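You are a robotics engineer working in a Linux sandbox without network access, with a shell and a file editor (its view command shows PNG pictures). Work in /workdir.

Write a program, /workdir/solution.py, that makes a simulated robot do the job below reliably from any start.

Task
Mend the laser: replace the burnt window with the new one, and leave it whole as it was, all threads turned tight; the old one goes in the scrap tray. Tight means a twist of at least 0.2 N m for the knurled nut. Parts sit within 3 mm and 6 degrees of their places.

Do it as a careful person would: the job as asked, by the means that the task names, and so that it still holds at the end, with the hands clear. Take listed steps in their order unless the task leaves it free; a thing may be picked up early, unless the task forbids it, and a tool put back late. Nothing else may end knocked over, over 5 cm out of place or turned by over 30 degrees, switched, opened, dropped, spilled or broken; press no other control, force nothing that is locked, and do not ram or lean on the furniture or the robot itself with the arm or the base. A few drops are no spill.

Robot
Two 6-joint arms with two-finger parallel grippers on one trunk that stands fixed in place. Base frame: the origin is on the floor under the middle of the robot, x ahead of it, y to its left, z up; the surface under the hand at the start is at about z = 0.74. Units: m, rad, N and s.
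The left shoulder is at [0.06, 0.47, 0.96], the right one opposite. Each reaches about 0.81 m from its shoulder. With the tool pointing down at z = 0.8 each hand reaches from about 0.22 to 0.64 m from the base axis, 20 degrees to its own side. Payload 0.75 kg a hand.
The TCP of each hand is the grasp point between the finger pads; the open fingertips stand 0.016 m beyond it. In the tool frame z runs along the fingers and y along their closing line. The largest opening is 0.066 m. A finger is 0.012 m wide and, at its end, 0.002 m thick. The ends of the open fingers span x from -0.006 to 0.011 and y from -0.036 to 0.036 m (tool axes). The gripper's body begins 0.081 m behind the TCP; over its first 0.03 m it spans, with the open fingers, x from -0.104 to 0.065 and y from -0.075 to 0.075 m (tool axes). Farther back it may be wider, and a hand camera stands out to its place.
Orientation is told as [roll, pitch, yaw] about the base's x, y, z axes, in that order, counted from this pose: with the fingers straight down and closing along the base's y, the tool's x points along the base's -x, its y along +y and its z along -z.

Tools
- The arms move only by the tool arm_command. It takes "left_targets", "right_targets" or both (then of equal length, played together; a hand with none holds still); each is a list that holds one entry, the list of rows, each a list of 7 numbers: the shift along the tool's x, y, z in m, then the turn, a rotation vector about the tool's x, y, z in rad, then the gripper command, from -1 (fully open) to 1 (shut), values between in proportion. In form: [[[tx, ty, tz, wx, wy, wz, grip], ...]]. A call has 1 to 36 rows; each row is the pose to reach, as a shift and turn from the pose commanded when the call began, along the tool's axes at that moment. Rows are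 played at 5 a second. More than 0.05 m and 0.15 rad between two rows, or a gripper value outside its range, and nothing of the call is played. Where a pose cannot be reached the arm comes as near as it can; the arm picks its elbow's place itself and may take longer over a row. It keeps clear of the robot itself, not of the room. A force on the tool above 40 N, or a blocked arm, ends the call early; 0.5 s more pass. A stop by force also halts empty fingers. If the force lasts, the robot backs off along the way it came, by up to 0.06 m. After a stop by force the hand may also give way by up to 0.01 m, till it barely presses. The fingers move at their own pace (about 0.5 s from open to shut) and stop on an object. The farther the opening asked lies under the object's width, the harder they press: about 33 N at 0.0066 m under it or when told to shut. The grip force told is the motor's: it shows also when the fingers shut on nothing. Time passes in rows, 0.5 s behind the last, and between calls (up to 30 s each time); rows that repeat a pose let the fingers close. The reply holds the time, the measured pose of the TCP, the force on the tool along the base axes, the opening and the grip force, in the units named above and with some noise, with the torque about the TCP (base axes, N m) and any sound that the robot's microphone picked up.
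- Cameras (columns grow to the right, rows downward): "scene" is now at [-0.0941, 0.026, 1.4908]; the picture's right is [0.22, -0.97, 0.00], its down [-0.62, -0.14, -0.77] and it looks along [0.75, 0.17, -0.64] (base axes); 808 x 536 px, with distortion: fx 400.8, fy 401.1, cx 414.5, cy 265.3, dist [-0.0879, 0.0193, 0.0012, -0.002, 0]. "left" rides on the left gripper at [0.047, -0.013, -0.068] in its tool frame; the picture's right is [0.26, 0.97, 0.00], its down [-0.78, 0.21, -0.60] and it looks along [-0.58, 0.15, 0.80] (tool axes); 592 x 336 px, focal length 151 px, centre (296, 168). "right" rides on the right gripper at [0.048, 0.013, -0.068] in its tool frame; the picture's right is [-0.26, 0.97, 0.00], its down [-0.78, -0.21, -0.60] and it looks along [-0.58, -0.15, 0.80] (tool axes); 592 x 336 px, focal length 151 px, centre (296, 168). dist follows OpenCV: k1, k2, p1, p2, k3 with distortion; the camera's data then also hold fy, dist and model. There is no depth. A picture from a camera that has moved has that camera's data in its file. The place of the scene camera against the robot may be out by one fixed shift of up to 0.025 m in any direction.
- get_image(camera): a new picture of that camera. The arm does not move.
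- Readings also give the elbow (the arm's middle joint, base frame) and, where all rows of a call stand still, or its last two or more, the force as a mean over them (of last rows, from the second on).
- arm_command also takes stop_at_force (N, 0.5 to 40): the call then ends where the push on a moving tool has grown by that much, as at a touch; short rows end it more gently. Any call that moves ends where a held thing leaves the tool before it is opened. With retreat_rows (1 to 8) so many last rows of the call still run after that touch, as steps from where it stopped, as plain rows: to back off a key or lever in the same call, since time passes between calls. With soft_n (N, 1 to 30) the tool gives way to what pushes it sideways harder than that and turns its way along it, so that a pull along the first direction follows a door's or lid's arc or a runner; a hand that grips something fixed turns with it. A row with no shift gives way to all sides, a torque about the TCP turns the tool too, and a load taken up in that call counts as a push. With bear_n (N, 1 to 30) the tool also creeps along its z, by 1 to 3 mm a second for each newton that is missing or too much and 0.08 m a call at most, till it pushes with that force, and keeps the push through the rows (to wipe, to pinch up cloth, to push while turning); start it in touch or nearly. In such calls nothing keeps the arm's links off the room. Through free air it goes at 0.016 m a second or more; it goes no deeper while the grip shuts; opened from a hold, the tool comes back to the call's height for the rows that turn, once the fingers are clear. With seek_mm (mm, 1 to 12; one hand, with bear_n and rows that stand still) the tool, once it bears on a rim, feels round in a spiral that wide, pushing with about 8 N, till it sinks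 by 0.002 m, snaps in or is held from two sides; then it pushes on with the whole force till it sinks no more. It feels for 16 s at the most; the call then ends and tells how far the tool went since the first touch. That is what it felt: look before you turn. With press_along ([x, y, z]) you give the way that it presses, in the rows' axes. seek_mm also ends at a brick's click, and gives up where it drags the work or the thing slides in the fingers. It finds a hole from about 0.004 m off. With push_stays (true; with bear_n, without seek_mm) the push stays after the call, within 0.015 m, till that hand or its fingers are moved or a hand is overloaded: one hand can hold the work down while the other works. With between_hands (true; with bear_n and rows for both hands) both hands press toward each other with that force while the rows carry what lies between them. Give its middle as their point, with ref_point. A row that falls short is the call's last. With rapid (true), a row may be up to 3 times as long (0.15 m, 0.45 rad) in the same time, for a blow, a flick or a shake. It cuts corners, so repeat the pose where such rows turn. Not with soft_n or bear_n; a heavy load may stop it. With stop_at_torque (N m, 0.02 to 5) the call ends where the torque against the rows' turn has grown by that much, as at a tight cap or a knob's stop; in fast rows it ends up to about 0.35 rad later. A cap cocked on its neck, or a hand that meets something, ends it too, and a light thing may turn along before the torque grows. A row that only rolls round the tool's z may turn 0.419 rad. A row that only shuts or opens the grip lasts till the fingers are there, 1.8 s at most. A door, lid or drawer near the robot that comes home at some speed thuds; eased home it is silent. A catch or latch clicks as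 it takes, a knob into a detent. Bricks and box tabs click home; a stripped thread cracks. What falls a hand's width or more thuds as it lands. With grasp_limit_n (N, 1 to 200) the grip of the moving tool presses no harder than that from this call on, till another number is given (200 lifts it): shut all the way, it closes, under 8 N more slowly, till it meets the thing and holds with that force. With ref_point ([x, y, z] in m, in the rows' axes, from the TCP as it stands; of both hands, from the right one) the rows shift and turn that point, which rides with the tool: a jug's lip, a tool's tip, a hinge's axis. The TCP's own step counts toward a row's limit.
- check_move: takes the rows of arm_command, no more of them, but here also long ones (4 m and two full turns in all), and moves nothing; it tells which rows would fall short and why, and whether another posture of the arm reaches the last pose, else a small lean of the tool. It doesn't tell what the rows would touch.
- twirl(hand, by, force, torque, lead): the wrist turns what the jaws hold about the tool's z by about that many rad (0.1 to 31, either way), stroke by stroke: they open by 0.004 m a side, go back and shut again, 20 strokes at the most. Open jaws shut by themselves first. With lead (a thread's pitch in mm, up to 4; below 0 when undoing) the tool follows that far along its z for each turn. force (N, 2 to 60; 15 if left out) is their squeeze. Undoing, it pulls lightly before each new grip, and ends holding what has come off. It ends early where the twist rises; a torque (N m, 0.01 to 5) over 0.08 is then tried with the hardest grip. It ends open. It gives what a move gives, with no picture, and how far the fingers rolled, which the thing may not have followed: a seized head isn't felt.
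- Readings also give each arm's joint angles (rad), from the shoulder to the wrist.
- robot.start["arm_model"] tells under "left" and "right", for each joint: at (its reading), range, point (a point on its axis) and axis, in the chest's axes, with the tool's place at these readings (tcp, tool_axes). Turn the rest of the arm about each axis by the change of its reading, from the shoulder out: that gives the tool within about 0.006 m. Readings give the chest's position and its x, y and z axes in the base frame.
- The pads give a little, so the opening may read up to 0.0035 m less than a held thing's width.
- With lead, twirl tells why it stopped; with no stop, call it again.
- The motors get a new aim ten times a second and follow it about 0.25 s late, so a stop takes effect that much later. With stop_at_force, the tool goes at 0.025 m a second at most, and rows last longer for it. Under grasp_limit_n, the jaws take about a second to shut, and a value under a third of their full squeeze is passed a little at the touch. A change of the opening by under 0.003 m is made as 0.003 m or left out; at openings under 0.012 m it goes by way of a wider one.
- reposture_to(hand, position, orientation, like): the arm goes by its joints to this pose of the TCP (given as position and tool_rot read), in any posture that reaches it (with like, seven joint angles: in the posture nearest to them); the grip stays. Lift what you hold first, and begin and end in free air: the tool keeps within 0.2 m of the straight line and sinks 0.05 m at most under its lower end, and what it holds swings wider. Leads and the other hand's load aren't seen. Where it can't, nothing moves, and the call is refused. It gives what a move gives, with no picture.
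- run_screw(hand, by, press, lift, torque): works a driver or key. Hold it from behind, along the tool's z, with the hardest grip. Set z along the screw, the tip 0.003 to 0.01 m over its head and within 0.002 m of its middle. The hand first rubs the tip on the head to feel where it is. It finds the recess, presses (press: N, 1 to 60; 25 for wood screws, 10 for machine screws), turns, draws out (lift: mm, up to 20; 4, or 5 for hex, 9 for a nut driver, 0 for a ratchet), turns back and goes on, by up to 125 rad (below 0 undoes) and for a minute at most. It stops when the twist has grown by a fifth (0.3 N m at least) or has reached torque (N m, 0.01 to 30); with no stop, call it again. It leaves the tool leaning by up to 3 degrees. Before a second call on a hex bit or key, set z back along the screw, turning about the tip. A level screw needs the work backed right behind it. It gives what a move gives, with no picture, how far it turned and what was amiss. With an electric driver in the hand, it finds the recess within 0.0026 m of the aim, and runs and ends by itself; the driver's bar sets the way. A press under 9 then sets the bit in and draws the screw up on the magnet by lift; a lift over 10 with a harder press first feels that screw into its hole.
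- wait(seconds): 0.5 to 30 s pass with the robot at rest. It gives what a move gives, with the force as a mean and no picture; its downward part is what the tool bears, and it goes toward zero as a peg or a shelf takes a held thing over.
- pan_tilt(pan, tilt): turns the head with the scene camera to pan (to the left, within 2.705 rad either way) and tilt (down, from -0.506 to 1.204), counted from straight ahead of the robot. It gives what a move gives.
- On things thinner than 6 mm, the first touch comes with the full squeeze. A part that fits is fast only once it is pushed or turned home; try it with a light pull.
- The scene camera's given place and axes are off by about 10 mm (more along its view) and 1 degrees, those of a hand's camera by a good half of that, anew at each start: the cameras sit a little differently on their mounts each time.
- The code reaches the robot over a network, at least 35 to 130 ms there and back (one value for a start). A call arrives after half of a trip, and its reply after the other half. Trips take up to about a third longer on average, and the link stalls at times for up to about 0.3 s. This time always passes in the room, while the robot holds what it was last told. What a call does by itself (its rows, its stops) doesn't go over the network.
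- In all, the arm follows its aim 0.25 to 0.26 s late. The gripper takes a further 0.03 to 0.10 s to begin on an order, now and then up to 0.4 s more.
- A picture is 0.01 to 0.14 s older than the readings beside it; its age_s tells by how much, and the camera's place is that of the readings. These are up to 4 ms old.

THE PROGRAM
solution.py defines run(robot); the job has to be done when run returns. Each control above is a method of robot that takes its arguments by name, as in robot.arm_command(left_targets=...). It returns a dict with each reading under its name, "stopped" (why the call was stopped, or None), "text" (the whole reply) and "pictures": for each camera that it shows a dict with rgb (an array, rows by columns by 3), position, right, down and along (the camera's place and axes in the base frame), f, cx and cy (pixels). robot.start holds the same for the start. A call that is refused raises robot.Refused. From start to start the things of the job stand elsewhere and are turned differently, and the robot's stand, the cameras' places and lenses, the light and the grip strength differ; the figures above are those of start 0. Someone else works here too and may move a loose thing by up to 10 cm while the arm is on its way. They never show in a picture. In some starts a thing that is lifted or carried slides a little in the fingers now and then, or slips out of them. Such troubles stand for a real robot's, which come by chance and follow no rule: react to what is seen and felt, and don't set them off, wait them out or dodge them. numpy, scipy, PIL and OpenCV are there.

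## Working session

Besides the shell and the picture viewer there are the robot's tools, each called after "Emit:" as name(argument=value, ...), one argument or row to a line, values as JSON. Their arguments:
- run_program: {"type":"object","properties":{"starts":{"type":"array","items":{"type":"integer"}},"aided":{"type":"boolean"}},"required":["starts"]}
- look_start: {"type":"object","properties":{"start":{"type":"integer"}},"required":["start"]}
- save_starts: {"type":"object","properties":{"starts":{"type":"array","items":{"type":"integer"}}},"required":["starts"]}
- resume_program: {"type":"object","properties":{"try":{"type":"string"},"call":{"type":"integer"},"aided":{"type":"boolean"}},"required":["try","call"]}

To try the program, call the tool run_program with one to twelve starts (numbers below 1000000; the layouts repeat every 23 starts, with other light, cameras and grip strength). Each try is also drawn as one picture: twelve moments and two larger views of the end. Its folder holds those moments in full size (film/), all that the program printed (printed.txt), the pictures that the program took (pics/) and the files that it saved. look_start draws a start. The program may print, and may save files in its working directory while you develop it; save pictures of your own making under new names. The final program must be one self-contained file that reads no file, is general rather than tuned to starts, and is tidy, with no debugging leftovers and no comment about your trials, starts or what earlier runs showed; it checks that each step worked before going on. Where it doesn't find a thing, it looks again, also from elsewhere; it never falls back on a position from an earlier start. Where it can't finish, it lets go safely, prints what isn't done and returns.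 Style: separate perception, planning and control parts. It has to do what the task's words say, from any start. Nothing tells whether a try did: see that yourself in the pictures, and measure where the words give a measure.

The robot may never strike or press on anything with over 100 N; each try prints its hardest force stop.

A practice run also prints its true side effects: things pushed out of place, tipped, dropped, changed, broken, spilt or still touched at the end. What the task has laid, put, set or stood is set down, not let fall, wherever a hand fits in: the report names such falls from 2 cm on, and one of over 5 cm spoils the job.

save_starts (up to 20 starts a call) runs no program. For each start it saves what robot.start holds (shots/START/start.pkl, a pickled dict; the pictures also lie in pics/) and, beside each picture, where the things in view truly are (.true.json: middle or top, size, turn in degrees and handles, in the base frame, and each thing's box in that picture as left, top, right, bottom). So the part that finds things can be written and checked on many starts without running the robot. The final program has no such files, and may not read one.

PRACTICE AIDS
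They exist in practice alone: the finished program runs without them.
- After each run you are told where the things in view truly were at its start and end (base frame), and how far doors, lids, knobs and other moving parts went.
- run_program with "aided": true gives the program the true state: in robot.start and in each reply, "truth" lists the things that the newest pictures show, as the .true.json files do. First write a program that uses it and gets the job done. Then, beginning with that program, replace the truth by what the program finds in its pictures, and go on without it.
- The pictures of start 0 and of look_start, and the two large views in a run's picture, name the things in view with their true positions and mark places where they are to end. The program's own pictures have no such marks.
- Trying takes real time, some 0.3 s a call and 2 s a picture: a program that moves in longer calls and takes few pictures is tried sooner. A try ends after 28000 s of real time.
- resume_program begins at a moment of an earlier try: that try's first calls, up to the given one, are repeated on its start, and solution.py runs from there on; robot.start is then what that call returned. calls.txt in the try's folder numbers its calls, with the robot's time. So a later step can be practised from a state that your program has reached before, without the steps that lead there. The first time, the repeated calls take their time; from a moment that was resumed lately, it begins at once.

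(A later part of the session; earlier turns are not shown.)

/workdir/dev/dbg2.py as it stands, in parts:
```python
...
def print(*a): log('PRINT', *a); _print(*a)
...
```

```bash
cd /workdir; sed -n 208,229p runs/037_start0/log.txt | cut -c1-230; sed -n 355,382p runs/037_start0/log.txt | cut -c1-230; sed -n 776,812p runs/037_start0/log.txt | cut -c1-230; ls runs/037_start0/pics | tail -30
```

```text
= unscrew left done in 74
#144 t300 arm l 1r [  1.3   0.2 -15.3] g1.00  p[441.4  57.2 945.9] r[-0.2  0.4 41.6] F[-13.5  15.3  -6.3] T[-20.  -7.  -4.] w23.9 gf33.1  
#145 t303 arm l 14r [   1.5   74.6 -161.3] g1.00  p[ 392.   112.7 1101.3] r[ 0.1  0.4 42.2] F[-7.5  7.7 -9.9] T[-22. -13.  -3.] w23.9 gf33.2  
#146 t306 arm l 12r [  0.8 -22.4 170.9] g1.00  p[406.5  93.6 932.4] r[ 0.2  0.4 41.8] F[ 9.5 -8.9  1.9] T[14. 21.  1.] w23.9 gf33.6  
#147 t310 arm l 19r [-206.3  265.7  -13.6] g1.00  p[384.3 428.7 946.1] r[-0.9  0.9 91. ] F[ 4.8 -2.1 -0.7] T[-7. -8.  9.] w23.9 gf32.7  
#148 t314 arm l 14r [ -3.    1.8 146.6] g1.00  p[386.7 429.9 800.7] r[-0.6  0.7 91.5] F[ 3.4 -0.5 -0.9] T[-6.  7.  8.] w23.9 gf32.5  
#149 image left
   fit 0.70 45 [ 0.  -0.1 -0. ] [-0.1  0.1  0.2]
  held [387.2 430.4 772.2] [-0.2 -0.5 90.2] [('knur', [387.0, 431.0, 786.0], 105.0, 0), ('knur', [443.0, -38.0, 868.0], -90.0, 0)]
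#150 t317 arm l 9r [-0.4  1.  21.1] g1.00  p[385.  429.2 778.3] r[-0.3  1.  91.1] F[ 2.9  0.5 -2.2] T[-5. -5.  2.] w23.9 gf33.4  
  settle True 0 [-0.3  0.4  0.3] [0.1 0.1 0.2] st 0.327
#151 t320 arm l 11r [-0.1 -1.  12.5] g1.00  p[386.1 429.4 767.4] r[-0.6  0.9 91.5] F[0.7 0.3 4.3] T[ 4. 26.  6.] w23.9 gf33.4  
#152 t321 arm l 5r [0.2 0.1 3. ] g1.00  p[386.3 429.4 767.2] r[-0.6  0.9 91.4] F[-0.5  0.6 11.6] T[ 4. 42.  4.] w23.9 gf33.1  
  touch -1.4 2
#153 t323 arm l 2r [0. 0. 0.] g-0.19  p[386.3 429.6 767.3] r[-0.6  0.8 91.3] F[ 1.2  0.7 -1.2] T[-1. 10.  1.] w39.1 gf0.0  
#154 t326 arm l 13r [ -0.1  -0.7 -51.6] g-0.19  p[383.5 430.7 812.2] r[ 0.1  0.6 91.4] F[-1.1  0.1 -5.8] T[ -9. -26.   2.] w39.1 gf0.2  
#155 image left
   fit 0.68 66 [-0. -0. -0.] [-0.3  0.  -1. ]
  found [386.8 429.5 739. ] [ 0. -0. 90.] [('knur', [386.0, 430.0, 753.0], 105.0, 0), ('knur', [443.0, -38.0, 868.0], -90.0, 0)]
= lay left done in 12
#156 t328 arm l 1r [0. 0. 0.] g-0.19  p[383.7 430.6 812.4] r[ 0.1  0.6 91.4] F[ 0.4  0.5 -4.9] T[ -8. -23.   3.] w39.1 gf0.1  
== STEP take off the right nut t=328 real=453
#255 image right
   fit 0.57 44 [-0.1  0.1 -0. ] [ 0.6 -0.1 -0.6]
  held [ 376.1 -116.8  773.2] [  0.6   0.2 -89.5] [('knur', [386.0, 430.0, 753.0], 105.0, 0), ('knur', [378.0, -116.0, 788.0], -167.0, 1)]
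#256 t511 arm r 6r [-1.2  0.9 21. ] g1.00  p[ 378.9 -123.6  782.5] r[ -1.6  -0.7 -87.7] F[-1.1 -0.8 -1.2] T[ 24. -16.  -4.] w24.3 gf32.8  
  settle True 0 [-0.  -0.4 -2.1] [-0.2  0.2 -0. ] st 0.477
#257 t514 arm r 12r [ 1.2  2.1 12.8] g1.00  p[ 379.  -122.9  769.4] r[ -1.7  -0.7 -87.6] F[-5.1 -4.6  0. ] T[-20.  25.  -6.] w24.3 gf33.1  
#258 t515 arm r 2r [-2.1 -1.   4.3] g1.00  p[ 380.3 -122.5  768.6] r[ -1.   -0.2 -87.8] F[5.9 6.8 5.9] T[-43.  31.   4.] w24.3 gf33.0  
  touch -1.8 2
#259 t518 arm r 2r [0. 0. 0.] g-0.19  p[ 380.3 -122.5  768.6] r[ -1.    0.  -87.7] F[1.3 2.1 0.5] T[-11.  17.  -5.] w39.1 gf0.0  
#260 t521 arm r 13r [  1.6  -0.8 -52.5] g-0.19  p[ 378.5 -124.6  816.4] r[ -1.9  -0.9 -87.7] F[-5.1 -6.  -2.4] T[ 32. -21.  -3.] w39.1 gf0.0  
#261 image right
   fit 0.49 66 [ 0.  0. -0.] [ 1.3  0.2 -4.2]
!! TROUBLE in _find: the right nut is not where it was
PRINT The right nut: the right nut is not where it was; trying again.
#262 t522 arm l 2r [0. 0. 0.] g-1.00  p[ 288.2  419.  1053.9] r[-1.  -0.8  1.1] F[-2.3 -1.  -1.1] T[ 3. -7.  5.] w66.1 gf0.0  
#263 t524 arm r 2r [0. 0. 0.] g-1.00  p[ 378.7 -124.5  816.8] r[ -1.8  -0.8 -87.7] F[ 2.3  3.9 -0.4] T[-16.  24.  -4.] w66.1 gf0.1  
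#264 t527 arm r 10r [ -0.2  -0.7 -25.9] g-1.00  p[ 379.  -124.1  840. ] r[ -1.9  -0.9 -88.1] F[ 1.  -0.2 -2.6] T[1. 7. 2.] w66.1 gf0.0  
#265 t530 arm r 12r [ -1.7  -3.1 -99.2] g-1.00  p[ 379.3 -125.2  939.9] r[ -1.8  -1.1 -87.8] F[ 2.8  3.1 -0.9] T[-24.  12.   1.] w66.1 gf0.1  
#266 t534 arm r 18r [-293.   -99.9 -106.7] g-1.00  p[ 295.6 -417.1 1054.3] r[-0.6  0.4  0.2] F[9.  2.2 3.3] T[ 18. -31.  -3.] w66.1 gf0.0  
#267 t536 arm r 4r [ 0.2 -6.2  2.4] g-1.00  p[ 292.7 -424.3 1056.9] r[-0.7  0.6  2.2] F[-1.3  2.   1.3] T[-2. -7. -5.] w66.1 gf0.1  
#268 image scene
   fit 0.66 150 [ 0.   0.3 -0.1] [-5.6 -0.3 -0.5]
= search scrap tray [447.4 284.7 740. ] [ 0.   0.  -0.1] [('scra', [448.0, 280.0, 755.0], -90.0, 0)]
#269 image scene
   fit 0.67 74 [ 0. -0. -0.] [-5.   2.  -0.5]
= search right nut [ 376. -118.  740.] [ 0.  0. -0.] [('knur', [386.0, 430.0, 753.0], 105.0, 0), ('knur', [379.0, -117.0, 753.0], -168.0, 0)]
#270 t538 arm l 1r [0. 0. 0.] g-1.00  p[ 288.4  419.4 1054. ] r[-1.  -0.8  1.2] F[-0.9  0.   0.6] T[ 4. -3.  2.] w66.1 gf0.0  
== STEP take off the nozzle t=538 real=726
== STEP screw the left nut tight t=924 real=1161
#490 t925 arm l 2r [0. 0. 0.] g-0.34  p[441.5  16.5 931.8] r[ 1.6 14.1 91.1] F[-4.8  5.2 -3.8] T[-12.  -7.  -2.] w43.7 gf0.0  
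#491 t928 arm l 12r [  -4.7   36.2 -139.2] g-0.34  p[ 409.2   53.8 1066.1] r[ 1.  14.9 91.3] F[ 13.3 -14.3   7.8] T[15. 21. -5.] w43.7 gf0.2  
#492 t930 arm l 10r [-28.1  -4.3 133.5] g-0.34  p[410.9  46.8 930.3] r[ 1.6 14.4 90.7] F[ 9.9 -9.9  1.9] T[15. 23. -5.] w43.7 gf0.1  
#493 t935 arm l 21r [-368.3   22.6 -103.8] g-0.34  p[386.2 429.8 943.7] r[-0.4  0.6 91.3] F[-1.2  0.3 -0.3] T[ -5. -21.   0.] w43.7 gf0.0  
#494 t938 arm l 11r [ 1.3 -0.9 94.6] g-0.34  p[387.6 426.4 847.2] r[ 0.3  0.7 91. ] F[ 4.8 -1.8  0.3] T[ 8.  8. -2.] w43.7 gf0.0  
#495 image left
   fit 0.71 67 [-0.  0.  0.] [1.2 0.4 0.6]
  found [386.4 430.6 739.7] [-0.  -0.1 90. ] [('knur', [386.0, 430.0, 753.0], 105.0, 0), ('knur', [379.0, -117.0, 753.0], -168.0, 0)]
#496 t942 arm l 12r [-3.4  0.2 49.5] g-0.34  p[386.9 430.1 797.5] r[ 0.3  0.6 91.5] F[ 4.  -0.5 -1.8] T[-5. -3.  1.] w43.7 gf0.0  
  settle True 0 [ 0.4 -0.2 -0.3] [ 0.1  0.1 -0. ] st 0.332
#497 image left
   fit 0.53 66 [-0. -0.  0.] [ 0.1  0.6 -0.1]
!! TROUBLE in _find: the left nut is not where it was
PRINT The left nut: the left nut is not where it was; trying again.
#498 t943 arm l 2r [0. 0. 0.] g-1.00  p[386.8 430.4 797.4] r[ 0.3  0.6 91.4] F[ 0.5 -0.3 -0.3] T[-4.  5.  6.] w65.7 gf0.1  
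#499 t946 arm l 10r [  0.6  -0.9 -25.7] g-1.00  p[384.8 429.6 821.6] r[ 0.7  0.2 91.4] F[-1.9  1.2 -2.8] T[ -7. -12.  -3.] w65.7 gf0.0  
#500 t949 arm l 13r [  -0.3   -0.3 -116.5] g-1.00  p[386.  430.2 936.8] r[ 0.3  0.5 91.8] F[-3.8  2.  -4.7] T[ -7. -12.  -1.] w65.7 gf0.0  
#501 t950 arm r 2r [0. 0. 0.] g-1.00  p[ 292.4 -425.4 1054.7] r[-0.7  1.1  2.2] F[ 0.4  0.2 -0.3] T[-1.  1.  4.] w66.1 gf0.1  
#502 t955 arm l 20r [   9.2   97.  -111.4] g-1.00  p[ 288.3  420.4 1050.8] r[-0.6 -0.1  1.6] F[-4.5  1.5 -6.7] T[-10. -24.   3.] w65.7 gf0.1  
#503 image scene
   fit 0.68 150 [-0.   0.3  0.1] [-8.1 -0.3 -0.8]
= search scrap tray [447.9 284.7 740. ] [0.  0.  0.1] [('scra', [448.0, 280.0, 755.0], -90.0, 0)]
#504 image scene
   fit 0.83 77 [ 0. -0. -0.] [-4.4 -3.4 -0.6]
= search left nut [388.6 431.6 740. ] [ 0.  0. -0.] [('knur', [386.0, 430.0, 753.0], 105.0, 0), ('knur', [379.0, -117.0, 753.0], -168.0, 0)]
#505 t958 arm l 2r [0. 0. 0.] g-0.34  p[ 287.7  420.2 1051.4] r[-0.8  0.1  1.2] F[-3.7  0.  -3.7] T[ 8. -5.  6.] w43.7 gf0.1  
#506 t963 arm l 19r [-101.7   11.2  112.7] g-0.34  p[389.5 430.8 936.2] r[ 0.7  0.3 91.7] F[-4.4  0.4 -3.6] T[ 2.  3. -2.] w43.7 gf0.1  
#507 t966 arm l 11r [-0.7  2.8 92.1] g-0.34  p[388.3 430.5 845.8] r[ 0.6  0.6 91.5] F[ 7.2 -0.2  0.3] T[-6. 18.  1.] w43.7 gf0.2  
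#508 image left
   fit 0.77 66 [-0. -0. -0.] [-2.6 -1.2  0.5]
  found [386.  430.4 740.5] [-0. -0. -0.] [('knur', [386.0, 430.0, 753.0], 105.0, 0), ('knur', [379.0, -117.0, 753.0], -168.0, 0)]
#509 t969 arm l 11r [ 1.3  2.  48.9] g-0.34  p[387.3 429.7 797.8] r[ 0.4  0.4 91.4] F[ 7.4  0.  -0.1] T[-4. 26.  1.] w43.7 gf0.1  
  settle True 0 [-0.3 -0.1  0.2] [-0.1 -0.   0.1] st 0.333
#510 image left
   fit 0.51 66 [ 0. -0.  0.] [-0.2  0.2 -0.4]
!! TROUBLE in _find: the left nut is not where it was
569_scene.json
569_scene.png
573_left.json
573_left.png
575_left.json
575_left.png
581_scene.json
581_scene.png
582_scene.json
582_scene.png
586_left.json
586_left.png
588_left.json
588_left.png
594_scene.json
594_scene.png
595_scene.json
595_scene.png
599_left.json
599_left.png
601_left.json
601_left.png
607_scene.json
607_scene.png
608_scene.json
608_scene.png
612_left.json
612_left.png
614_left.json
614_left.png
```

```bash
cd /workdir; ls runs/037_start0/pics/*.png | xargs -n1 basename | tr '\n' ' '; python3 - <<'E'
import pickle
P=pickle.load(open('/workdir/runs/037_start0/pics.pkl','rb'))
print([(p['n'],p['cam'][0]) for p in P])
E
sed -n 1,12p runs/037_start0/calls.txt | cut -c1-150; cat dev/mont.py
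```

```text
000_left.png 000_right.png 000_scene.png 008_scene.png 013_right.png 019_right.png 021_right.png 027_left.png 039_left.png 041_left.png 048_scene.png 049_scene.png 055_right.png 058_right.png 064_right.png 073_right.png 080_right.png 089_scene.png 095_left.png 098_left.png 174_left.png 181_left.png 188_left.png 197_right.png 199_right.png 288_right.png 296_right.png 302_right.png 310_scene.png 311_scene.png 316_left.png 322_left.png 328_left.png 333_left.png 340_left.png 348_left.png 354_left.png 357_left.png 361_left.png 368_left.png 374_left.png 380_left.png 387_left.png 391_left.png 396_left.png 403_left.png 410_left.png 412_left.png 418_left.png 426_left.png 428_left.png 436_left.png 441_left.png 444_left.png 447_left.png 449_left.png 455_left.png 461_left.png 468_left.png 470_left.png 478_left.png 483_left.png 486_left.png 491_left.png 493_left.png 496_left.png 502_left.png 510_left.png 512_left.png 517_left.png 522_left.png 524_left.png 527_left.png 529_left.png 532_left.png 534_left.png 540_left.png 547_left.png 549_left.png 555_scene.png 556_scene.png 560_left.png 562_left.png 568_scene.png 569_scene.png 573_left.png 575_left.png 581_scene.png 582_scene.png 586_left.png 588_left.png 594_scene.png 595_scene.png 599_left.png 601_left.png 607_scene.png 608_scene.png 612_left.png 614_left.png [(6, 's'), (10, 'r'), (14, 'r'), (16, 'r'), (20, 'l'), (28, 'l'), (30, 'l'), (35, 's'), (36, 's'), (41, 'r'), (43, 'r'), (48, 'r'), (55, 'r'), (61, 'r'), (68, 's'), (73, 'l'), (76, 'l'), (143, 'l'), (149, 'l'), (155, 'l'), (163, 'r'), (165, 'r'), (248, 'r'), (255, 'r'), (261, 'r'), (268, 's'), (269, 's'), (274, 'l'), (280, 'l'), (286, 'l'), (290, 'l'), (297, 'l'), (304, 'l'), (310, 'l'), (313, 'l'), (317, 'l'), (323, 'l'), (329, 'l'), (335, 'l'), (341, 'l'), (345, 'l'),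 (350, 'l'), (357, 'l'), (363, 'l'), (365, 'l'), (371, 'l'), (378, 'l'), (380, 'l'), (388, 'l'), (393, 'l'), (396, 'l'), (399, 'l'), (401, 'l'), (406, 'l'), (412, 'l'), (419, 'l'), (421, 'l'), (428, 'l'), (433, 'l'), (436, 'l'), (441, 'l'), (443, 'l'), (446, 'l'), (452, 'l'), (459, 'l'), (461, 'l'), (466, 'l'), (471, 'l'), (473, 'l'), (476, 'l'), (478, 'l'), (480, 'l'), (482, 'l'), (488, 'l'), (495, 'l'), (497, 'l'), (503, 's'), (504, 's'), (508, 'l'), (510, 'l'), (516, 's'), (517, 's'), (521, 'l'), (523, 'l'), (529, 's'), (530, 's'), (534, 'l'), (536, 'l'), (542, 's'), (543, 's'), (547, 'l'), (549, 'l'), (555, 's'), (556, 's'), (560, 'l'), (562, 'l')]
1 0.8 s reposture_to
2 5.3 s arm_command
3 6.1 s reposture_to
4 10.9 s arm_command
5 12.2 s pan_tilt
6 12.3 s get_image
7 14.4 s arm_command
8 18.5 s arm_command
9 21.1 s arm_command
10 21.2 s get_image
11 23.8 s arm_command
12 26.4 s arm_command
import sys
from PIL import Image, ImageDraw
def mont(files, out, cols=2, scale=1.0, crop=None):
    ims=[Image.open(f).convert('RGB') for f in files]
    if crop: ims=[i.crop(crop) for i in ims]
    ims=[i.resize((int(i.width*scale),int(i.height*scale)),Image.BICUBIC) for i in ims]
    w=max(i.width for i in ims); h=max(i.height for i in ims)
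    rows=(len(ims)+cols-1)//cols
    W=Image.new('RGB',(w*cols,h*rows))
    for k,i in enumerate(ims):
        ImageDraw.Draw(i).text((3,3),files[k].split('/')[-1],fill=(0,255,0))
        W.paste(i,(w*(k%cols),h*(k//cols)))
    W.save(out)
if __name__=='__main__':
    out=sys.argv[1]; cols=int(sys.argv[2]); scale=float(sys.argv[3]); a=sys.argv[4:]
    crop=None
    if ',' in a[0]: crop=tuple(int(v) for v in a[0].split(',')); a=a[1:]
    mont(a,out,cols,scale,crop)
```

```bash
cd /workdir; p=runs/037_start0/pics; python3 dev/mont.py /tmp/a.png 3 2.4 190,60,400,240 $p/181_left.png $p/188_left.png $p/302_right.png $p/547_left.png $p/549_left.png $p/296_right.png
```

```text
(no output)
```

View /tmp/a.png

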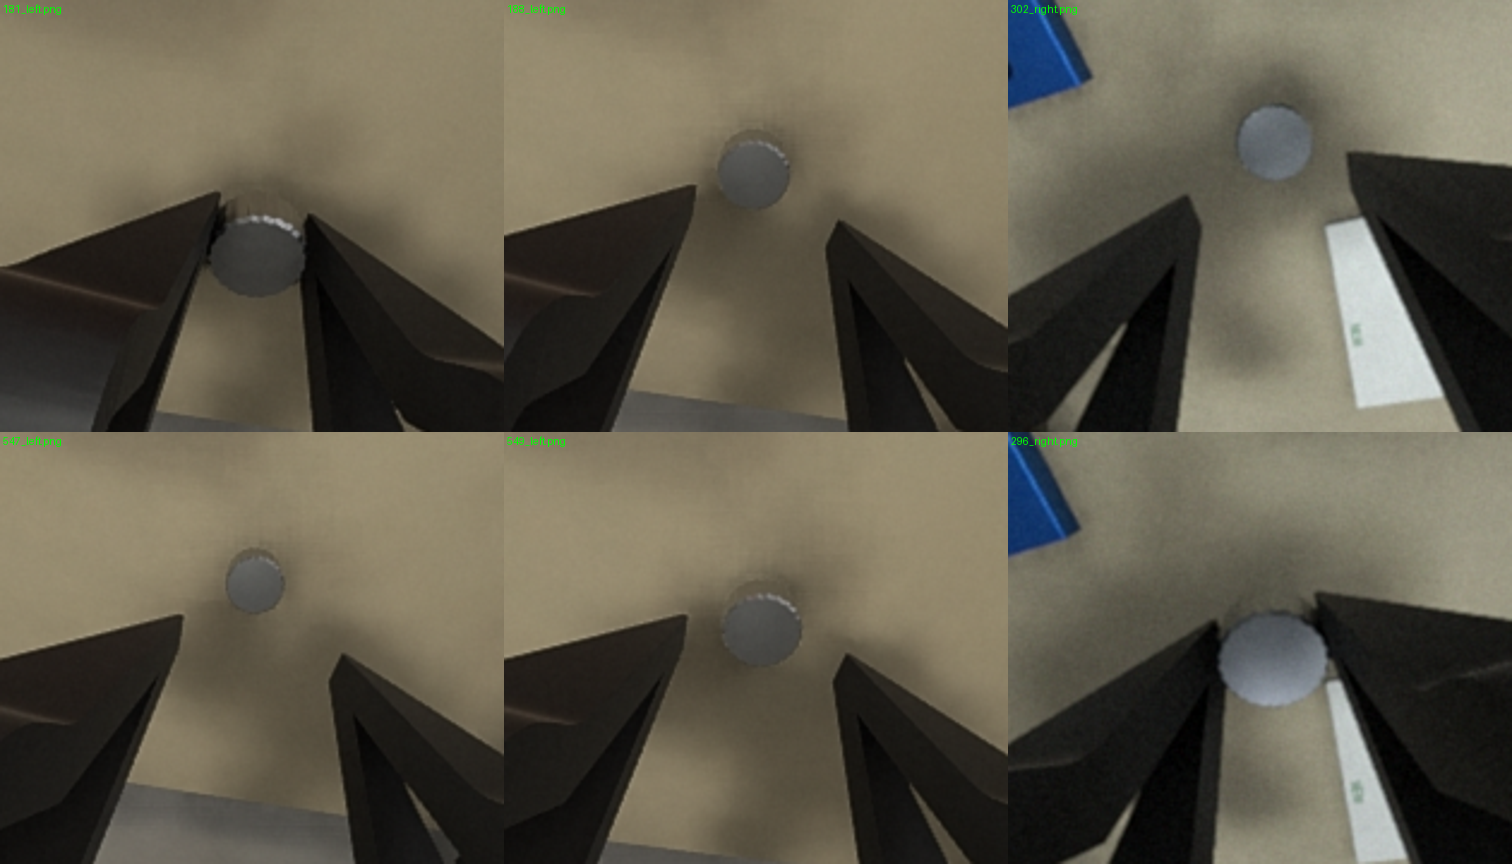

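```bash
cd /workdir; sed -n 866,953p runs/037_start5/log.txt | cut -c1-210 | grep -v "^#.*image"; ls runs/037_start5/pics/*.png | tail -22 | xargs -n1 basename | tr '\n' ' '
```

```text
#542 t988 arm l 2r [0. 0. 0.] g-0.34  p[ 289.6  422.1 1057.9] r[-2.9  0.9  1. ] F[4.7 0.1 4.5] T[-10.   2.  -4.] w43.8 gf0.0  
#543 t993 arm l 19r [-107.1 -202.4  117.8] g-0.34  p[396.1 218.4 942. ] r[ 1.8  2.9 91.7] F[-2.9  3.2 -1. ] T[ 3. 16. -3.] w43.8 gf0.0  
#544 t996 arm l 12r [-7.9 -1.  93.1] g-0.34  p[396.3 218.4 851. ] r[ 1.8  2.9 91.3] F[ 2.2 -1.6  1.6] T[ 1. 13.  1.] w43.8 gf0.0  
   fit 0.55 65 [ 0. -0.  0.] [ 0.6 -0.8 -1.9]
  found [397.1 218.4 738.1] [ 0. -0.  0.] [('knur', [398.0, 219.0, 753.0], 93.0, 0), ('knur', [388.0, 278.0, 753.0], 131.0, 0)]
#546 t999 arm l 12r [-1.4 -1.8 51.6] g-0.34  p[397.1 217.9 798.7] r[ 1.9  2.8 91.1] F[ 4.  -3.1  0.4] T[16. 16.  0.] w43.8 gf0.1  
  settle True 0 [0.8 0.7 1.4] [-0.  -0.2  0.2] st 0.422
   fit 0.61 65 [ 0.  0. -0.] [-0.2  0.3 -1.1]
  found [396.9 218.6 737. ] [0. 0. 0.] [('knur', [398.0, 219.0, 753.0], 93.0, 0), ('knur', [388.0, 278.0, 753.0], 131.0, 0)]
#548 t1003 arm l 13r [-2.8 -1.7 30.2] g-0.34  p[397.  218.7 767.1] r[ 1.8  2.7 91.1] F[ 5.9 -4.9 -0.4] T[19. 24. -4.] w43.8 gf0.0  
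#549 t1003 arm l 1r [ 1.4 -2.5 -2.8] g-0.34  p[397.  219.4 768. ] r[ 2.1  2.3 91.4] F[-4.8  4.3 -2.7] T[-22. -25.   4.] w43.8 gf0.0  
#550 t1004 arm l 1r [ 0.3 -0.  -0.2] g-0.34  p[397.1 219.2 768.8] r[ 2.3  2.3 91.4] F[-5.4  3.1 -0.8] T[-17. -32.  -3.] w43.8 gf0.1  
  settle True 2 [ 0.6 -0.4  0.2] [-0.5 -0.6 -0.1] st 0.422
#551 t1005 arm l 2r [0. 0. 0.] g1.00  p[398.1 218.9 769.9] r[ 2.4  2.5 91.4] F[-4.7  3.6 -1.1] T[-16. -30.   0.] w24.6 gf32.9  
  grip 24.6 [-0.4 -0.1 -0.9] 4
#552 t1008 arm l 11r [  0.7  -0.6 -21.9] g1.00  p[397.7 219.5 787.2] r[ 2.8  2.4 91.7] F[-1.  -0.6 -4.3] T[ -2. -14.   0.] w24.6 gf32.7  
   fit 0.72 49 [ 0.3 -0.   0. ] [-0.1 -0.3  1. ]
  held [396.2 219.  755.3] [0.5 0.4 0.3] [('knur', [398.0, 220.0, 771.0], 93.0, 1), ('knur', [388.0, 278.0, 753.0], 131.0, 0)]
= pick left done in 12
#554 t1011 arm l 9r [  2.3   1.5 -23.9] g1.00  p[398.2 219.1 812.3] r[ 2.4  2.3 91.5] F[-3.3  4.  -4.1] T[-25. -28.   0.] w24.6 gf32.8  
#555 t1014 arm l 14r [   4.8    4.9 -135.3] g1.00  p[398.2 220.  948.1] r[ 2.3  2.7 91.4] F[-4.2  2.5 -5.2] T[ -9. -22.   1.] w24.6 gf33.3  
#556 t1018 arm l 14r [ 61.5 -92.1   0.9] g1.00  p[492.6 159.6 949.4] r[-0.4  3.1 55.2] F[-4.8  3.4 -2.3] T[ 3. 13.  2.] w24.6 gf33.1  
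#557 t1020 arm l 10r [-1.   1.1 28.4] g1.00  p[492.2 159.9 918.7] r[ 0.1  3.5 55.8] F[ 2.7 -1.9 -1.5] T[-13.  -2.   2.] w24.6 gf32.6  
  settle True 0 [ 0.7 -0.2  3.2] [-0.1 -0.4 -0.3] st 0.555
   fit 0.90 46 [0.3 0.  0. ] [ 0.1 -0.2  0.2]
  held [490.8 159.2 887. ] [  0.1  -0.4 -35.5] [('knur', [493.0, 159.0, 902.0], 59.0, 1), ('knur', [388.0, 278.0, 753.0], 131.0, 0)]
   fit 0.78 205 [ 0.   0.2 -0.1] [ 0.5 -1.7 -0.2]
  sight True twist [ 2.8 -1.8 -1.2] offset [-1.3  1.5 -3.9]
#559 t1022 arm l 6r [ 0.7 -1.4 10.9] g1.00  p[493.7 158.3 910.9] r[-0.8  3.3 55.4] F[ 5.3 -4.9  1.9] T[14. 27. -7.] w24.6 gf33.1  
  settle True 0 [-0.3 -0.  -1.4] [0.3 0.5 0.1] st 0.552
   fit 0.90 46 [ 0.2 -0.   0. ] [-0.   0.1 -0. ]
  held [492.3 159.1 879.3] [  0.1  -1.5 -35.9] [('knur', [495.0, 158.0, 894.0], 58.0, 2), ('knur', [388.0, 278.0, 753.0], 131.0, 0)]
   fit 0.74 192 [0.2 0.  0.1] [-0.1 -0.6  0.1]
  sight True twist [ 2.6 -1.8 -1.3] offset [-1.2  2.  -3.9]
#561 t1024 arm l 6r [ 0.5 -1.1  4.1] g1.00  p[492.5 157.6 906.2] r[-0.2  3.2 55.4] F[-13.1   7.9  -3.4] T[-13. -34.  -1.] w24.6 gf32.7  
#562 t1025 arm l 1r [-1.2  1.   4.1] g1.00  p[493.  157.2 903.6] r[-0.5  3.2 55.4] F[ 6.6 -5.3  2.7] T[22. 32. -3.] w24.6 gf32.8  
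  settle True 1 [0.3 0.4 0.1] [0.3 0.4 0.1] st 0.551
   fit 0.89 46 [0.2 0.1 0. ] [-0.   0.1  0.1]
  held [491.6 158.7 872. ] [  0.4  -1.4 -35.9] [('knur', [494.0, 157.0, 886.0], 58.0, 1), ('knur', [388.0, 278.0, 753.0], 131.0, 0)]
   fit 0.73 176 [-0.  0.  0.] [-0.   0.1 -0.3]
  sight True twist [ 2.6 -1.9 -1.3] offset [-1.2  1.9 -3.7]
#564 t1028 arm l 11r [-1.1  0.2 14.4] g1.00  p[493.9 157.3 895.9] r[-0.5  3.2 55.5] F[ 3.4 -2.8  8.7] T[19.  5. -2.] w24.6 gf33.1  
#565 t1030 arm l 5r [0.5 0.  3. ] g1.00  p[494.1 157.2 895.7] r[-0.8  3.2 55.5] F[-1.1 -0.1 10.7] T[16.  6.  0.] w24.6 gf32.8  
  touch 3.4 2
#566 t1034 arm l 16r [ 0.2  0.1 -0. ] g1.00  p[493.1 154.4 895.6] r[   0.9   -3.7 -121.7] F[ 0.  -1.   8.4] T[-2.  1.  8.] w24.6 gf33.1  
   fit 0.71 48 [-0.5 -0.1  0. ] [-0.1 -0.   0.2]
  held [492.6 156.2 864.5] [ -0.1   1.1 146.9] [('knur', [494.0, 155.0, 879.0], -119.0, 1), ('knur', [388.0, 278.0, 753.0], 131.0, 0)]
!! TROUBLE in start_nut: the left nut does not go onto its stud
PRINT The left nut: the left nut does not go onto its stud; trying again.
#568 t1037 arm l 11r [ -1.1   1.  -36.8] g1.00  p[492.9 158.5 913.6] r[  -0.7   -3.2 -121.9] F[-3.7  2.7 -4.1] T[ -4. -13.  -1.] w24.6 gf32.9  
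#569 t1039 arm l 5r [ -2.9  -0.2 -28.6] g1.00  p[493.3 158.4 943.3] r[  -0.4   -3.2 -122. ] F[-6.5  5.  -5.2] T[-17. -23.   1.] w24.6 gf32.8  
#570 t1045 arm l 28r [-1.2  0.1 -1.2] g1.00  p[492.5 156.5 945.9] r[ 0.2  3.5 55.5] F[ 7.8 -5.7  1.7] T[19. 15. -5.] w24.6 gf33.2  
#571 t1047 arm l 6r [-4.1  0.3 27.2] g1.00  p[493.7 157.1 924.8] r[-0.4  3.3 55.6] F[ 9.3 -6.5  2.4] T[16. 37.  3.] w24.6 gf33.1  
  settle True 0 [-0.4  0.6 -3.7] [ 0.3  0.3 -0.1] st 0.558
   fit 0.87 47 [0.3 0.1 0. ] [ 0.2 -0.  -0.2]
  held [492.3 158.3 893.5] [  0.1  -1.2 -35.7] [('knur', [494.0, 156.0, 907.0], 59.0, 0), ('knur', [388.0, 278.0, 753.0], 131.0, 0)]
   fit 0.80 208 [-0.2 -0.1 -0.1] [0.1 0.2 0.4]
  sight True twist [ 2.8 -1.8 -1.3] offset [-1.3  1.7 -4. ]
#573 t1049 arm l 6r [-0.6  0.4 12.5] g1.00  p[493.3 157.6 908.3] r[-0.9  3.3 55.2] F[10.3 -7.6  1.5] T[26. 22. -3.] w24.6 gf32.5  
  settle True 0 [-0.   0.4  1.4] [0.4 0.7 0.3] st 0.551
   fit 0.90 47 [0.2 0.1 0. ] [-0.   0.   0.1]
  held [492.  158.6 876.8] [  0.3  -1.5 -36.1] [('knur', [494.0, 157.0, 892.0], 58.0, 1), ('knur', [388.0, 278.0, 753.0], 131.0, 0)]
   fit 0.76 220 [0.2 0.  0.1] [ 0.1 -0.1 -0.6]
  sight True twist [ 2.6 -1.8 -1.4] offset [-1.3  1.8 -3.5]
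#575 t1051 arm l 6r [ 0.3 -0.4  4. ] g1.00  p[493.2 157.9 904.5] r[ 0.   3.3 55.8] F[-10.4   7.5  -3.7] T[-22. -28.   0.] w24.6 gf32.9  
  settle True 0 [ 0.2 -0.  -1.6] [ 0.1 -0.1 -0.2] st 0.553
   fit 0.89 47 [-0.   0.2 -0. ] [ 0. -0.  0.]
  held [491.5 159.1 873.6] [  0.4  -0.5 -35.6] [('knur', [494.0, 157.0, 888.0], 59.0, 0), ('knur', [388.0, 278.0, 753.0], 131.0, 0)]
   fit 0.75 176 [-0.1  0.1 -0. ] [-0.2  0.1 -0. ]
  sight True twist [ 2.7 -1.9 -1.4] offset [-1.1  1.7 -3.5]
#577 t1054 arm l 11r [ 0.1  0.8 16.9] g1.00  p[494.2 158.  895.5] r[-0.4  3.1 55.3] F[ 7.8 -3.1  9.9] T[35. 27. -6.] w24.6 gf32.8  
#578 t1055 arm l 2r [-0.8  0.   2.9] g1.00  p[494.4 158.  895.5] r[-1.4  3.3 55.7] F[ 9.  -6.5 13.5] T[44. 41. -9.] w24.6 gf32.9  
  touch 3.6 2
#579 t1059 arm l 16r [ 0.2  0.1 -0. ] g1.00  p[492.9 153.5 895.8] r[   1.9   -3.7 -121.6] F[ 2.  -2.6  5.2] T[-6.  6.  5.] w24.6 gf33.3  
   fit 0.73 47 [-0.2  0.1 -0. ] [ 0.  -0.1  0.2]
  held [492.8 155.1 865.1] [ -2.    1.9 146.9] [('knur', [494.0, 153.0, 879.0], -119.0, 2), ('knur', [388.0, 278.0, 753.0], 131.0, 0)]
!! TROUBLE in start_nut: the left nut does not go onto its stud
566_left.png 572_scene.png 573_scene.png 577_left.png 583_scene.png 584_scene.png 588_left.png 594_scene.png 595_scene.png 599_left.png 601_left.png 607_left.png 612_left.png 614_left.png 617_left.png 621_left.png 627_left.png 629_left.png 631_left.png 635_left.png 643_left.png 650_left.png 
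```

```bash
cd /workdir; grep -l "stop_at_torque" runs/0[12]*/log.txt; for r in 019_start0 020_start0 021_start0; do echo $r; wc -l runs/$r/log.txt; done
```

```text
runs/012_start0/log.txt
019_start0
114 runs/019_start0/log.txt
020_start0
21 runs/020_start0/log.txt
021_start0
162 runs/021_start0/log.txt
```

```bash
cd /workdir; grep -n "stop_at_torque" runs/012_start0/log.txt | head -3 | cut -c1-100; n=$(grep -n "stop_at_torque" runs/012_start0/log.txt | head -1 | cut -d: -f1); sed -n "$((n-22)),$((n+50))p" runs/012_start0/log.txt | cut -c1-210
```

```text
139:#110 t157 arm l 17r [0.  0.  0.5] g1.00 {'stop_at_torque': 0.15} p[441.9  57.2 887.6] r[  0.9   
144:#114 t166 arm l 17r [0.  0.  0.5] g1.00 {'stop_at_torque': 0.15} p[443.   56.4 889.3] r[  1.    
148:#117 t174 arm l 17r [0.  0.  0.5] g1.00 {'stop_at_torque': 0.15} p[442.5  56.8 887.3] r[  0.9   
#94 t142 arm l 2r [ 2.4  1.1 27.2] g1.00  p[441.   56.1 902.9] r[ -0.8  -0.6 -33.8] F[ 4.1 -4.6  4.5] T[21. 12. -3.] w23.9 gf32.8  
#95 t143 arm l 1r [0.8 1.2 3. ] g1.00  p[441.   57.2 900. ] r[ -1.3  -0.2 -33.8] F[ 4.6 -4.3  3.2] T[26. 10.  0.] w23.9 gf33.3  
  go True [-0.   0.3 -0.1] [ 0.3 -0.3  0.1] give [-0.1  1.6 -3. ]
#96 image left
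  sight 0.79 579 twist [ 0.7 -0.3 -0.5] offset [ 0.9  1.3 -1.4]
[([0.442, 0.058, 0.888], 101.0, 1), ([0.443, -0.038, 0.868], -90.0, 0)] [442.6  58.2 873.2]
#97 t144 arm l 1r [-1.4 -1.5 -0.9] g1.00  p[441.1  57.1 899.9] r[ -1.2   0.1 -33.8] F[-15.7  18.3  -3. ] T[-25. -17.  -3.] w23.9 gf33.2  
#98 t145 arm l 1r [-0.3 -0.2  2.1] g1.00  p[442.2  55.9 899.5] r[ -0.7  -0.5 -33.9] F[ 3.9 -4.7  3.6] T[11. 24. -3.] w23.9 gf32.8  
#99 t146 arm l 1r [1.3 0.2 1.7] g1.00  p[440.8  56.5 894.8] r[ -0.6  -0.2 -33.9] F[ 5.  -5.1  3.9] T[16. 20. -4.] w23.9 gf33.6  
#100 t147 arm l 1r [-0.2  0.5 -3. ] g1.00  p[439.4  57.2 894.9] r[ -0.6   0.3 -33.9] F[-13.7  13.9  -3.9] T[-16. -26.   1.] w23.9 gf33.0  
#101 t148 arm l 1r [-1.8  0.7 -2.9] g1.00  p[441.5  56.4 900.3] r[ -0.9  -0.2 -33.8] F[-15.   15.6  -4. ] T[-10. -21.   6.] w23.9 gf33.4  
#102 t148 arm l 1r [0.4 0.2 2.5] g1.00  p[442.3  55.6 900.1] r[ -1.   -0.5 -33.8] F[ 3.3 -4.5  3.3] T[17. 21.  2.] w23.9 gf33.1  
#103 t149 arm l 1r [1.5 0.4 2.2] g1.00  p[441.5  56.4 896.1] r[ -0.9  -0.2 -33.8] F[-2.3  3.2 -0.1] T[-25. -13.   4.] w23.9 gf33.1  
#104 t150 arm l 1r [ 0.4  0.2 -1.7] g1.00  p[441.4  57.8 894.4] r[ -0.6   0.  -33.8] F[ 6.9 -7.3  2.5] T[ 3. 12. -1.] w23.9 gf32.9  
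#105 t151 arm l 1r [-0.5 -0.9 -3.4] g1.00  p[440.6  58.2 896.4] r[ -0.5   0.3 -33.9] F[-11.3  13.9  -4.8] T[-25. -14.  -3.] w23.9 gf32.5  
  go False [ 0.7 -1.4  1.4] [-0.5 -0.2  0.1] give [ 0.6 -0.2  4.1]
#106 t152 arm l 1r [-0.9 -0.5  6. ] g1.00  p[440.7  55.4 896.2] r[ -0.8  -0.3 -33.9] F[ 2.1 -3.4  3.7] T[24. 18.  1.] w23.9 gf33.2  
#107 t152 arm l 1r [0.3 1.1 6. ] g1.00  p[440.6  55.7 891. ] r[ -0.9  -0.4 -33.8] F[ 12.6 -14.4  11.1] T[27. 17.  4.] w23.9 gf33.0  
#108 t153 arm l 1r [0.1 0.9 3.2] g1.00  p[440.6  55.8 891. ] r[ -1.   -0.5 -33.9] F[ 7.7 -8.5 10.1] T[38. 20.  7.] w23.9 gf32.7  
  touch [ 0.7  1.  -3.2] [0.4 0.2 0.1]
#109 image left
[([0.442, 0.057, 0.879], 101.0, 1), ([0.443, -0.038, 0.868], -90.0, 0)]
#110 t157 arm l 17r [0.  0.  0.5] g1.00 {'stop_at_torque': 0.15} p[441.9  57.2 887.6] r[  0.9   0.5 149.1] F[-14.9  14.3  -1.8] T[-19. -30.   0.] w23.9 gf32.6  
#111 image left
0 [([0.443, 0.058, 0.876], -76.0, 0), ([0.443, -0.038, 0.868], -90.0, 0)]
#112 t158 arm l 1r [ 0.  0. -4.] g1.00  p[441.6  57.4 889.3] r[  0.9   0.4 148.9] F[-14.4  14.8  -3.4] T[-26. -18.   3.] w23.9 gf33.8  
#113 t162 arm l 9r [0. 0. 0.] g-0.15  p[441.6  57.4 889.3] r[ -0.9  -0.5 -34.3] F[-9.2  9.5 -1.3] T[-16. -11.  -5.] w38.0 gf0.0  
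#114 t166 arm l 17r [0.  0.  0.5] g1.00 {'stop_at_torque': 0.15} p[443.   56.4 889.3] r[  1.    0.7 149.1] F[ 4.9 -6.3  4.1] T[ -3. -10.   7.] w24.3 gf33.5  
#115 image left
1 [([0.443, 0.058, 0.873], 106.0, 0), ([0.443, -0.038, 0.868], -90.0, 0)]
#116 t170 arm l 9r [0. 0. 0.] g-0.15  p[441.9  57.7 888. ] r[ -0.8  -0.4 -34.6] F[ 5.7 -6.4  3.6] T[18. 20.  0.] w38.4 gf0.0  
#117 t174 arm l 17r [0.  0.  0.5] g1.00 {'stop_at_torque': 0.15} p[442.5  56.8 887.3] r[  0.9   0.5 149. ] F[ 10.2 -12.6   8. ] T[16. 29.  5.] w24.3 gf33.2  
#118 image left
2 [([0.443, 0.058, 0.873], -71.0, 0), ([0.443, -0.038, 0.868], -90.0, 0)]
#119 t178 arm l 9r [0. 0. 0.] g-0.15  p[441.4  57.7 885.5] r[ -0.9  -0.2 -34.7] F[ 3.5 -5.2  0.5] T[ 1. -2. -2.] w38.4 gf0.0  
#120 t182 arm l 17r [0.  0.  0.5] g1.00 {'stop_at_torque': 0.15} p[442.6  56.3 884.9] r[  0.8   0.3 148.9] F[  9.3 -11.2   5.2] T[35. 12.  3.] w24.3 gf33.1  
#121 image left
3 [([0.443, 0.058, 0.872], 111.0, 0), ([0.443, -0.038, 0.868], -90.0, 0)]
#122 t186 arm l 9r [0. 0. 0.] g-0.15  p[441.4  58.2 882.2] r[ -0.8   0.1 -34.2] F[ 0.8 -0.1 -0.9] T[-16.  -9.  -2.] w38.4 gf0.0  
#123 t187 arm l 1r [-0.7 -1.3 -4.1] g-0.15  p[441.4  58.7 882.6] r[ -0.7   0.2 -33.6] F[-6.2  7.2 -3.2] T[-23.  -8.  -3.] w38.4 gf0.0  
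#124 t188 arm l 1r [-1.  -1.7 -3.7] g-0.15  p[440.4  57.9 886.5] r[ -0.6   0.3 -33.6] F[-8.1  9.6 -4.3] T[-20. -13.  -2.] w38.4 gf0.0  
#125 t192 arm l 17r [0.  0.  0.5] g1.00 {'stop_at_torque': 0.15} p[443.4  55.9 886.5] r[  0.6   0.4 149. ] F[ 0.2  0.1 -0.3] T[30. -2.  8.] w24.3 gf32.9  
#126 image left
4 [([0.443, 0.058, 0.872], -67.0, 0), ([0.443, -0.038, 0.868], -90.0, 0)]
#127 t196 arm l 9r [0. 0. 0.] g-0.15  p[440.8  55.9 888.4] r[ -0.7   0.  -34.5] F[-4.5  3.4 -1.7] T[3. 7. 0.] w37.6 gf0.1  
#128 t200 arm l 17r [0.  0.  0.5] g1.00 {'stop_at_torque': 0.15} p[442.1  56.8 887.8] r[  0.5   0.  149.4] F[ 1.7 -2.3  0.2] T[33. 12.  5.] w24.7 gf33.1  
#129 image left
5 [([0.443, 0.058, 0.871], 115.0, 0), ([0.443, -0.038, 0.868], -90.0, 0)]
#130 t203 arm l 9r [0. 0. 0.] g-0.15  p[441.4  56.2 888.6] r[ -0.6  -0.1 -34.4] F[-10.2  10.6  -3.4] T[-18. -17.   2.] w37.6 gf0.0  
#131 t204 arm l 1r [0.5 0.4 3.3] g-0.15  p[441.8  54.7 888.3] r[ -0.8  -0.4 -33.6] F[ 8.4 -9.1  3.3] T[25. 14. -5.] w37.6 gf0.0  
#132 t205 arm l 1r [1.6 1.5 2.9] g-0.15  p[440.4  56.3 881.2] r[ -0.8   0.  -33.5] F[ 10.5 -11.2   2.6] T[ 3. 15.  4.] w37.6 gf0.1  
#133 t206 arm l 1r [-0.5  0.8 -4.1] g-0.15  p[440.5  57.2 881. ] r[ -0.8   0.2 -33.9] F[ 2.5 -3.5 -2.3] T[-23. -11.   7.] w37.6 gf0.0  
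#134 t210 arm l 17r [0.  0.  0.5] g1.00 {'stop_at_torque': 0.15} p[443.   56.6 880.6] r[  0.9   0.7 148.9] F[-0.1 -0.9 -3.2] T[-16. -36.   4.] w24.3 gf33.0  
#135 image left
6 [([0.443, 0.058, 0.871], -62.0, 0), ([0.443, -0.038, 0.868], -90.0, 0)]
#136 t213 arm l 9r [0. 0. 0.] g-0.15  p[440.7  59.2 879.1] r[ -0.6   0.2 -34.3] F[ 8.4 -8.9 -0.8] T[ 1. -7. -7.] w38.4 gf0.1  
#137 t214 arm l 1r [-1.9 -1.8 -5.7] g-0.15  p[441.3  57.5 887.4] r[ -0.9   0.  -33.5] F[-7.1  7.8 -4.6] T[-18. -25.  -6.] w38.4 gf0.0  
#138 t219 arm l 17r [0.  0.  0.5] g1.00 {'stop_at_torque': 0.15} p[442.4  56.6 887.8] r[  0.9   0.5 149.4] F[-4.8  5.6 -0.2] T[ -2. -31.   2.] w24.7 gf32.7  
#139 image left
7 [([0.443, 0.058, 0.87], 120.0, 0), ([0.443, -0.038, 0.868], -90.0, 0)]
#140 t222 arm l 9r [0. 0. 0.] g-0.15  p[441.8  56.7 890.1] r[ -0.9  -0.3 -34. ] F[-9.   9.  -3.5] T[-10. -19.  -3.] w37.6 gf0.0  
#141 t223 arm l 1r [ 0.6 -0.1  5.8] g-0.15  p[442.5  55.8 887.3] r[ -1.   -0.7 -33.6] F[ 9.5 -9.9  2.7] T[25. 13. -4.] w37.6 gf0.2  
#142 t224 arm l 1r [1.6 0.2 2.9] g-0.15  p[440.4  57.7 881.7] r[ -0.9  -0.1 -33.6] F[ 1.1  0.3 -0.3] T[-16.  -9.  -2.] w37.6 gf0.1  
#143 t224 arm l 1r [-1.3 -0.3 -2.6] g-0.15  p[440.4  57.3 885.2] r[ -0.9  -0.1 -33.7] F[-12.1  11.7  -2.4] T[-23. -20.  -4.] w37.6 gf0.1  
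#144 t230 arm l 17r [0.  0.  0.5] g1.00 {'stop_at_torque': 0.15} p[442.4  56.6 887.2] r[  0.6   0.4 149.1] F[ 1.4 -2.   1.2] T[-16. -15.   3.] w24.7 gf33.1  
#145 image left
8 [([0.443, 0.058, 0.87], -57.0, 0), ([0.443, -0.038, 0.868], -90.0, 0)]
#146 t232 arm l 9r [0. 0. 0.] g-0.15  p[441.8  56.4 888.7] r[ -0.6  -0.5 -34.3] F[-13.4  13.7  -3.4] T[-19. -15.   1.] w37.6 gf0.1  
#147 t233 arm l 1r [0.7 0.1 4.9] g-0.15  p[441.6  55.8 888.7] r[ -0.8  -0.5 -33.8] F[-13.3  14.5  -0.2] T[ 2. -8. -5.] w37.6 gf0.1  
#148 t234 arm l 1r [0.9 0.7 4.8] g-0.15  p[441.4  56.  883.4] r[ -0.8  -0.5 -33.7] F[ 4.  -4.3  4.2] T[25.  9. -1.] w37.6 gf0.0  
#149 t238 arm l 17r [0.  0.  0.5] g1.00 {'stop_at_torque': 0.15} p[441.9  57.2 882.4] r[  0.7   0.3 149.5] F[-14.5  16.7  -1.2] T[-32. -27.   4.] w24.3 gf33.1  
#150 image left
9 [([0.443, 0.058, 0.869], 126.0, 0), ([0.443, -0.038, 0.868], -90.0, 0)]
```

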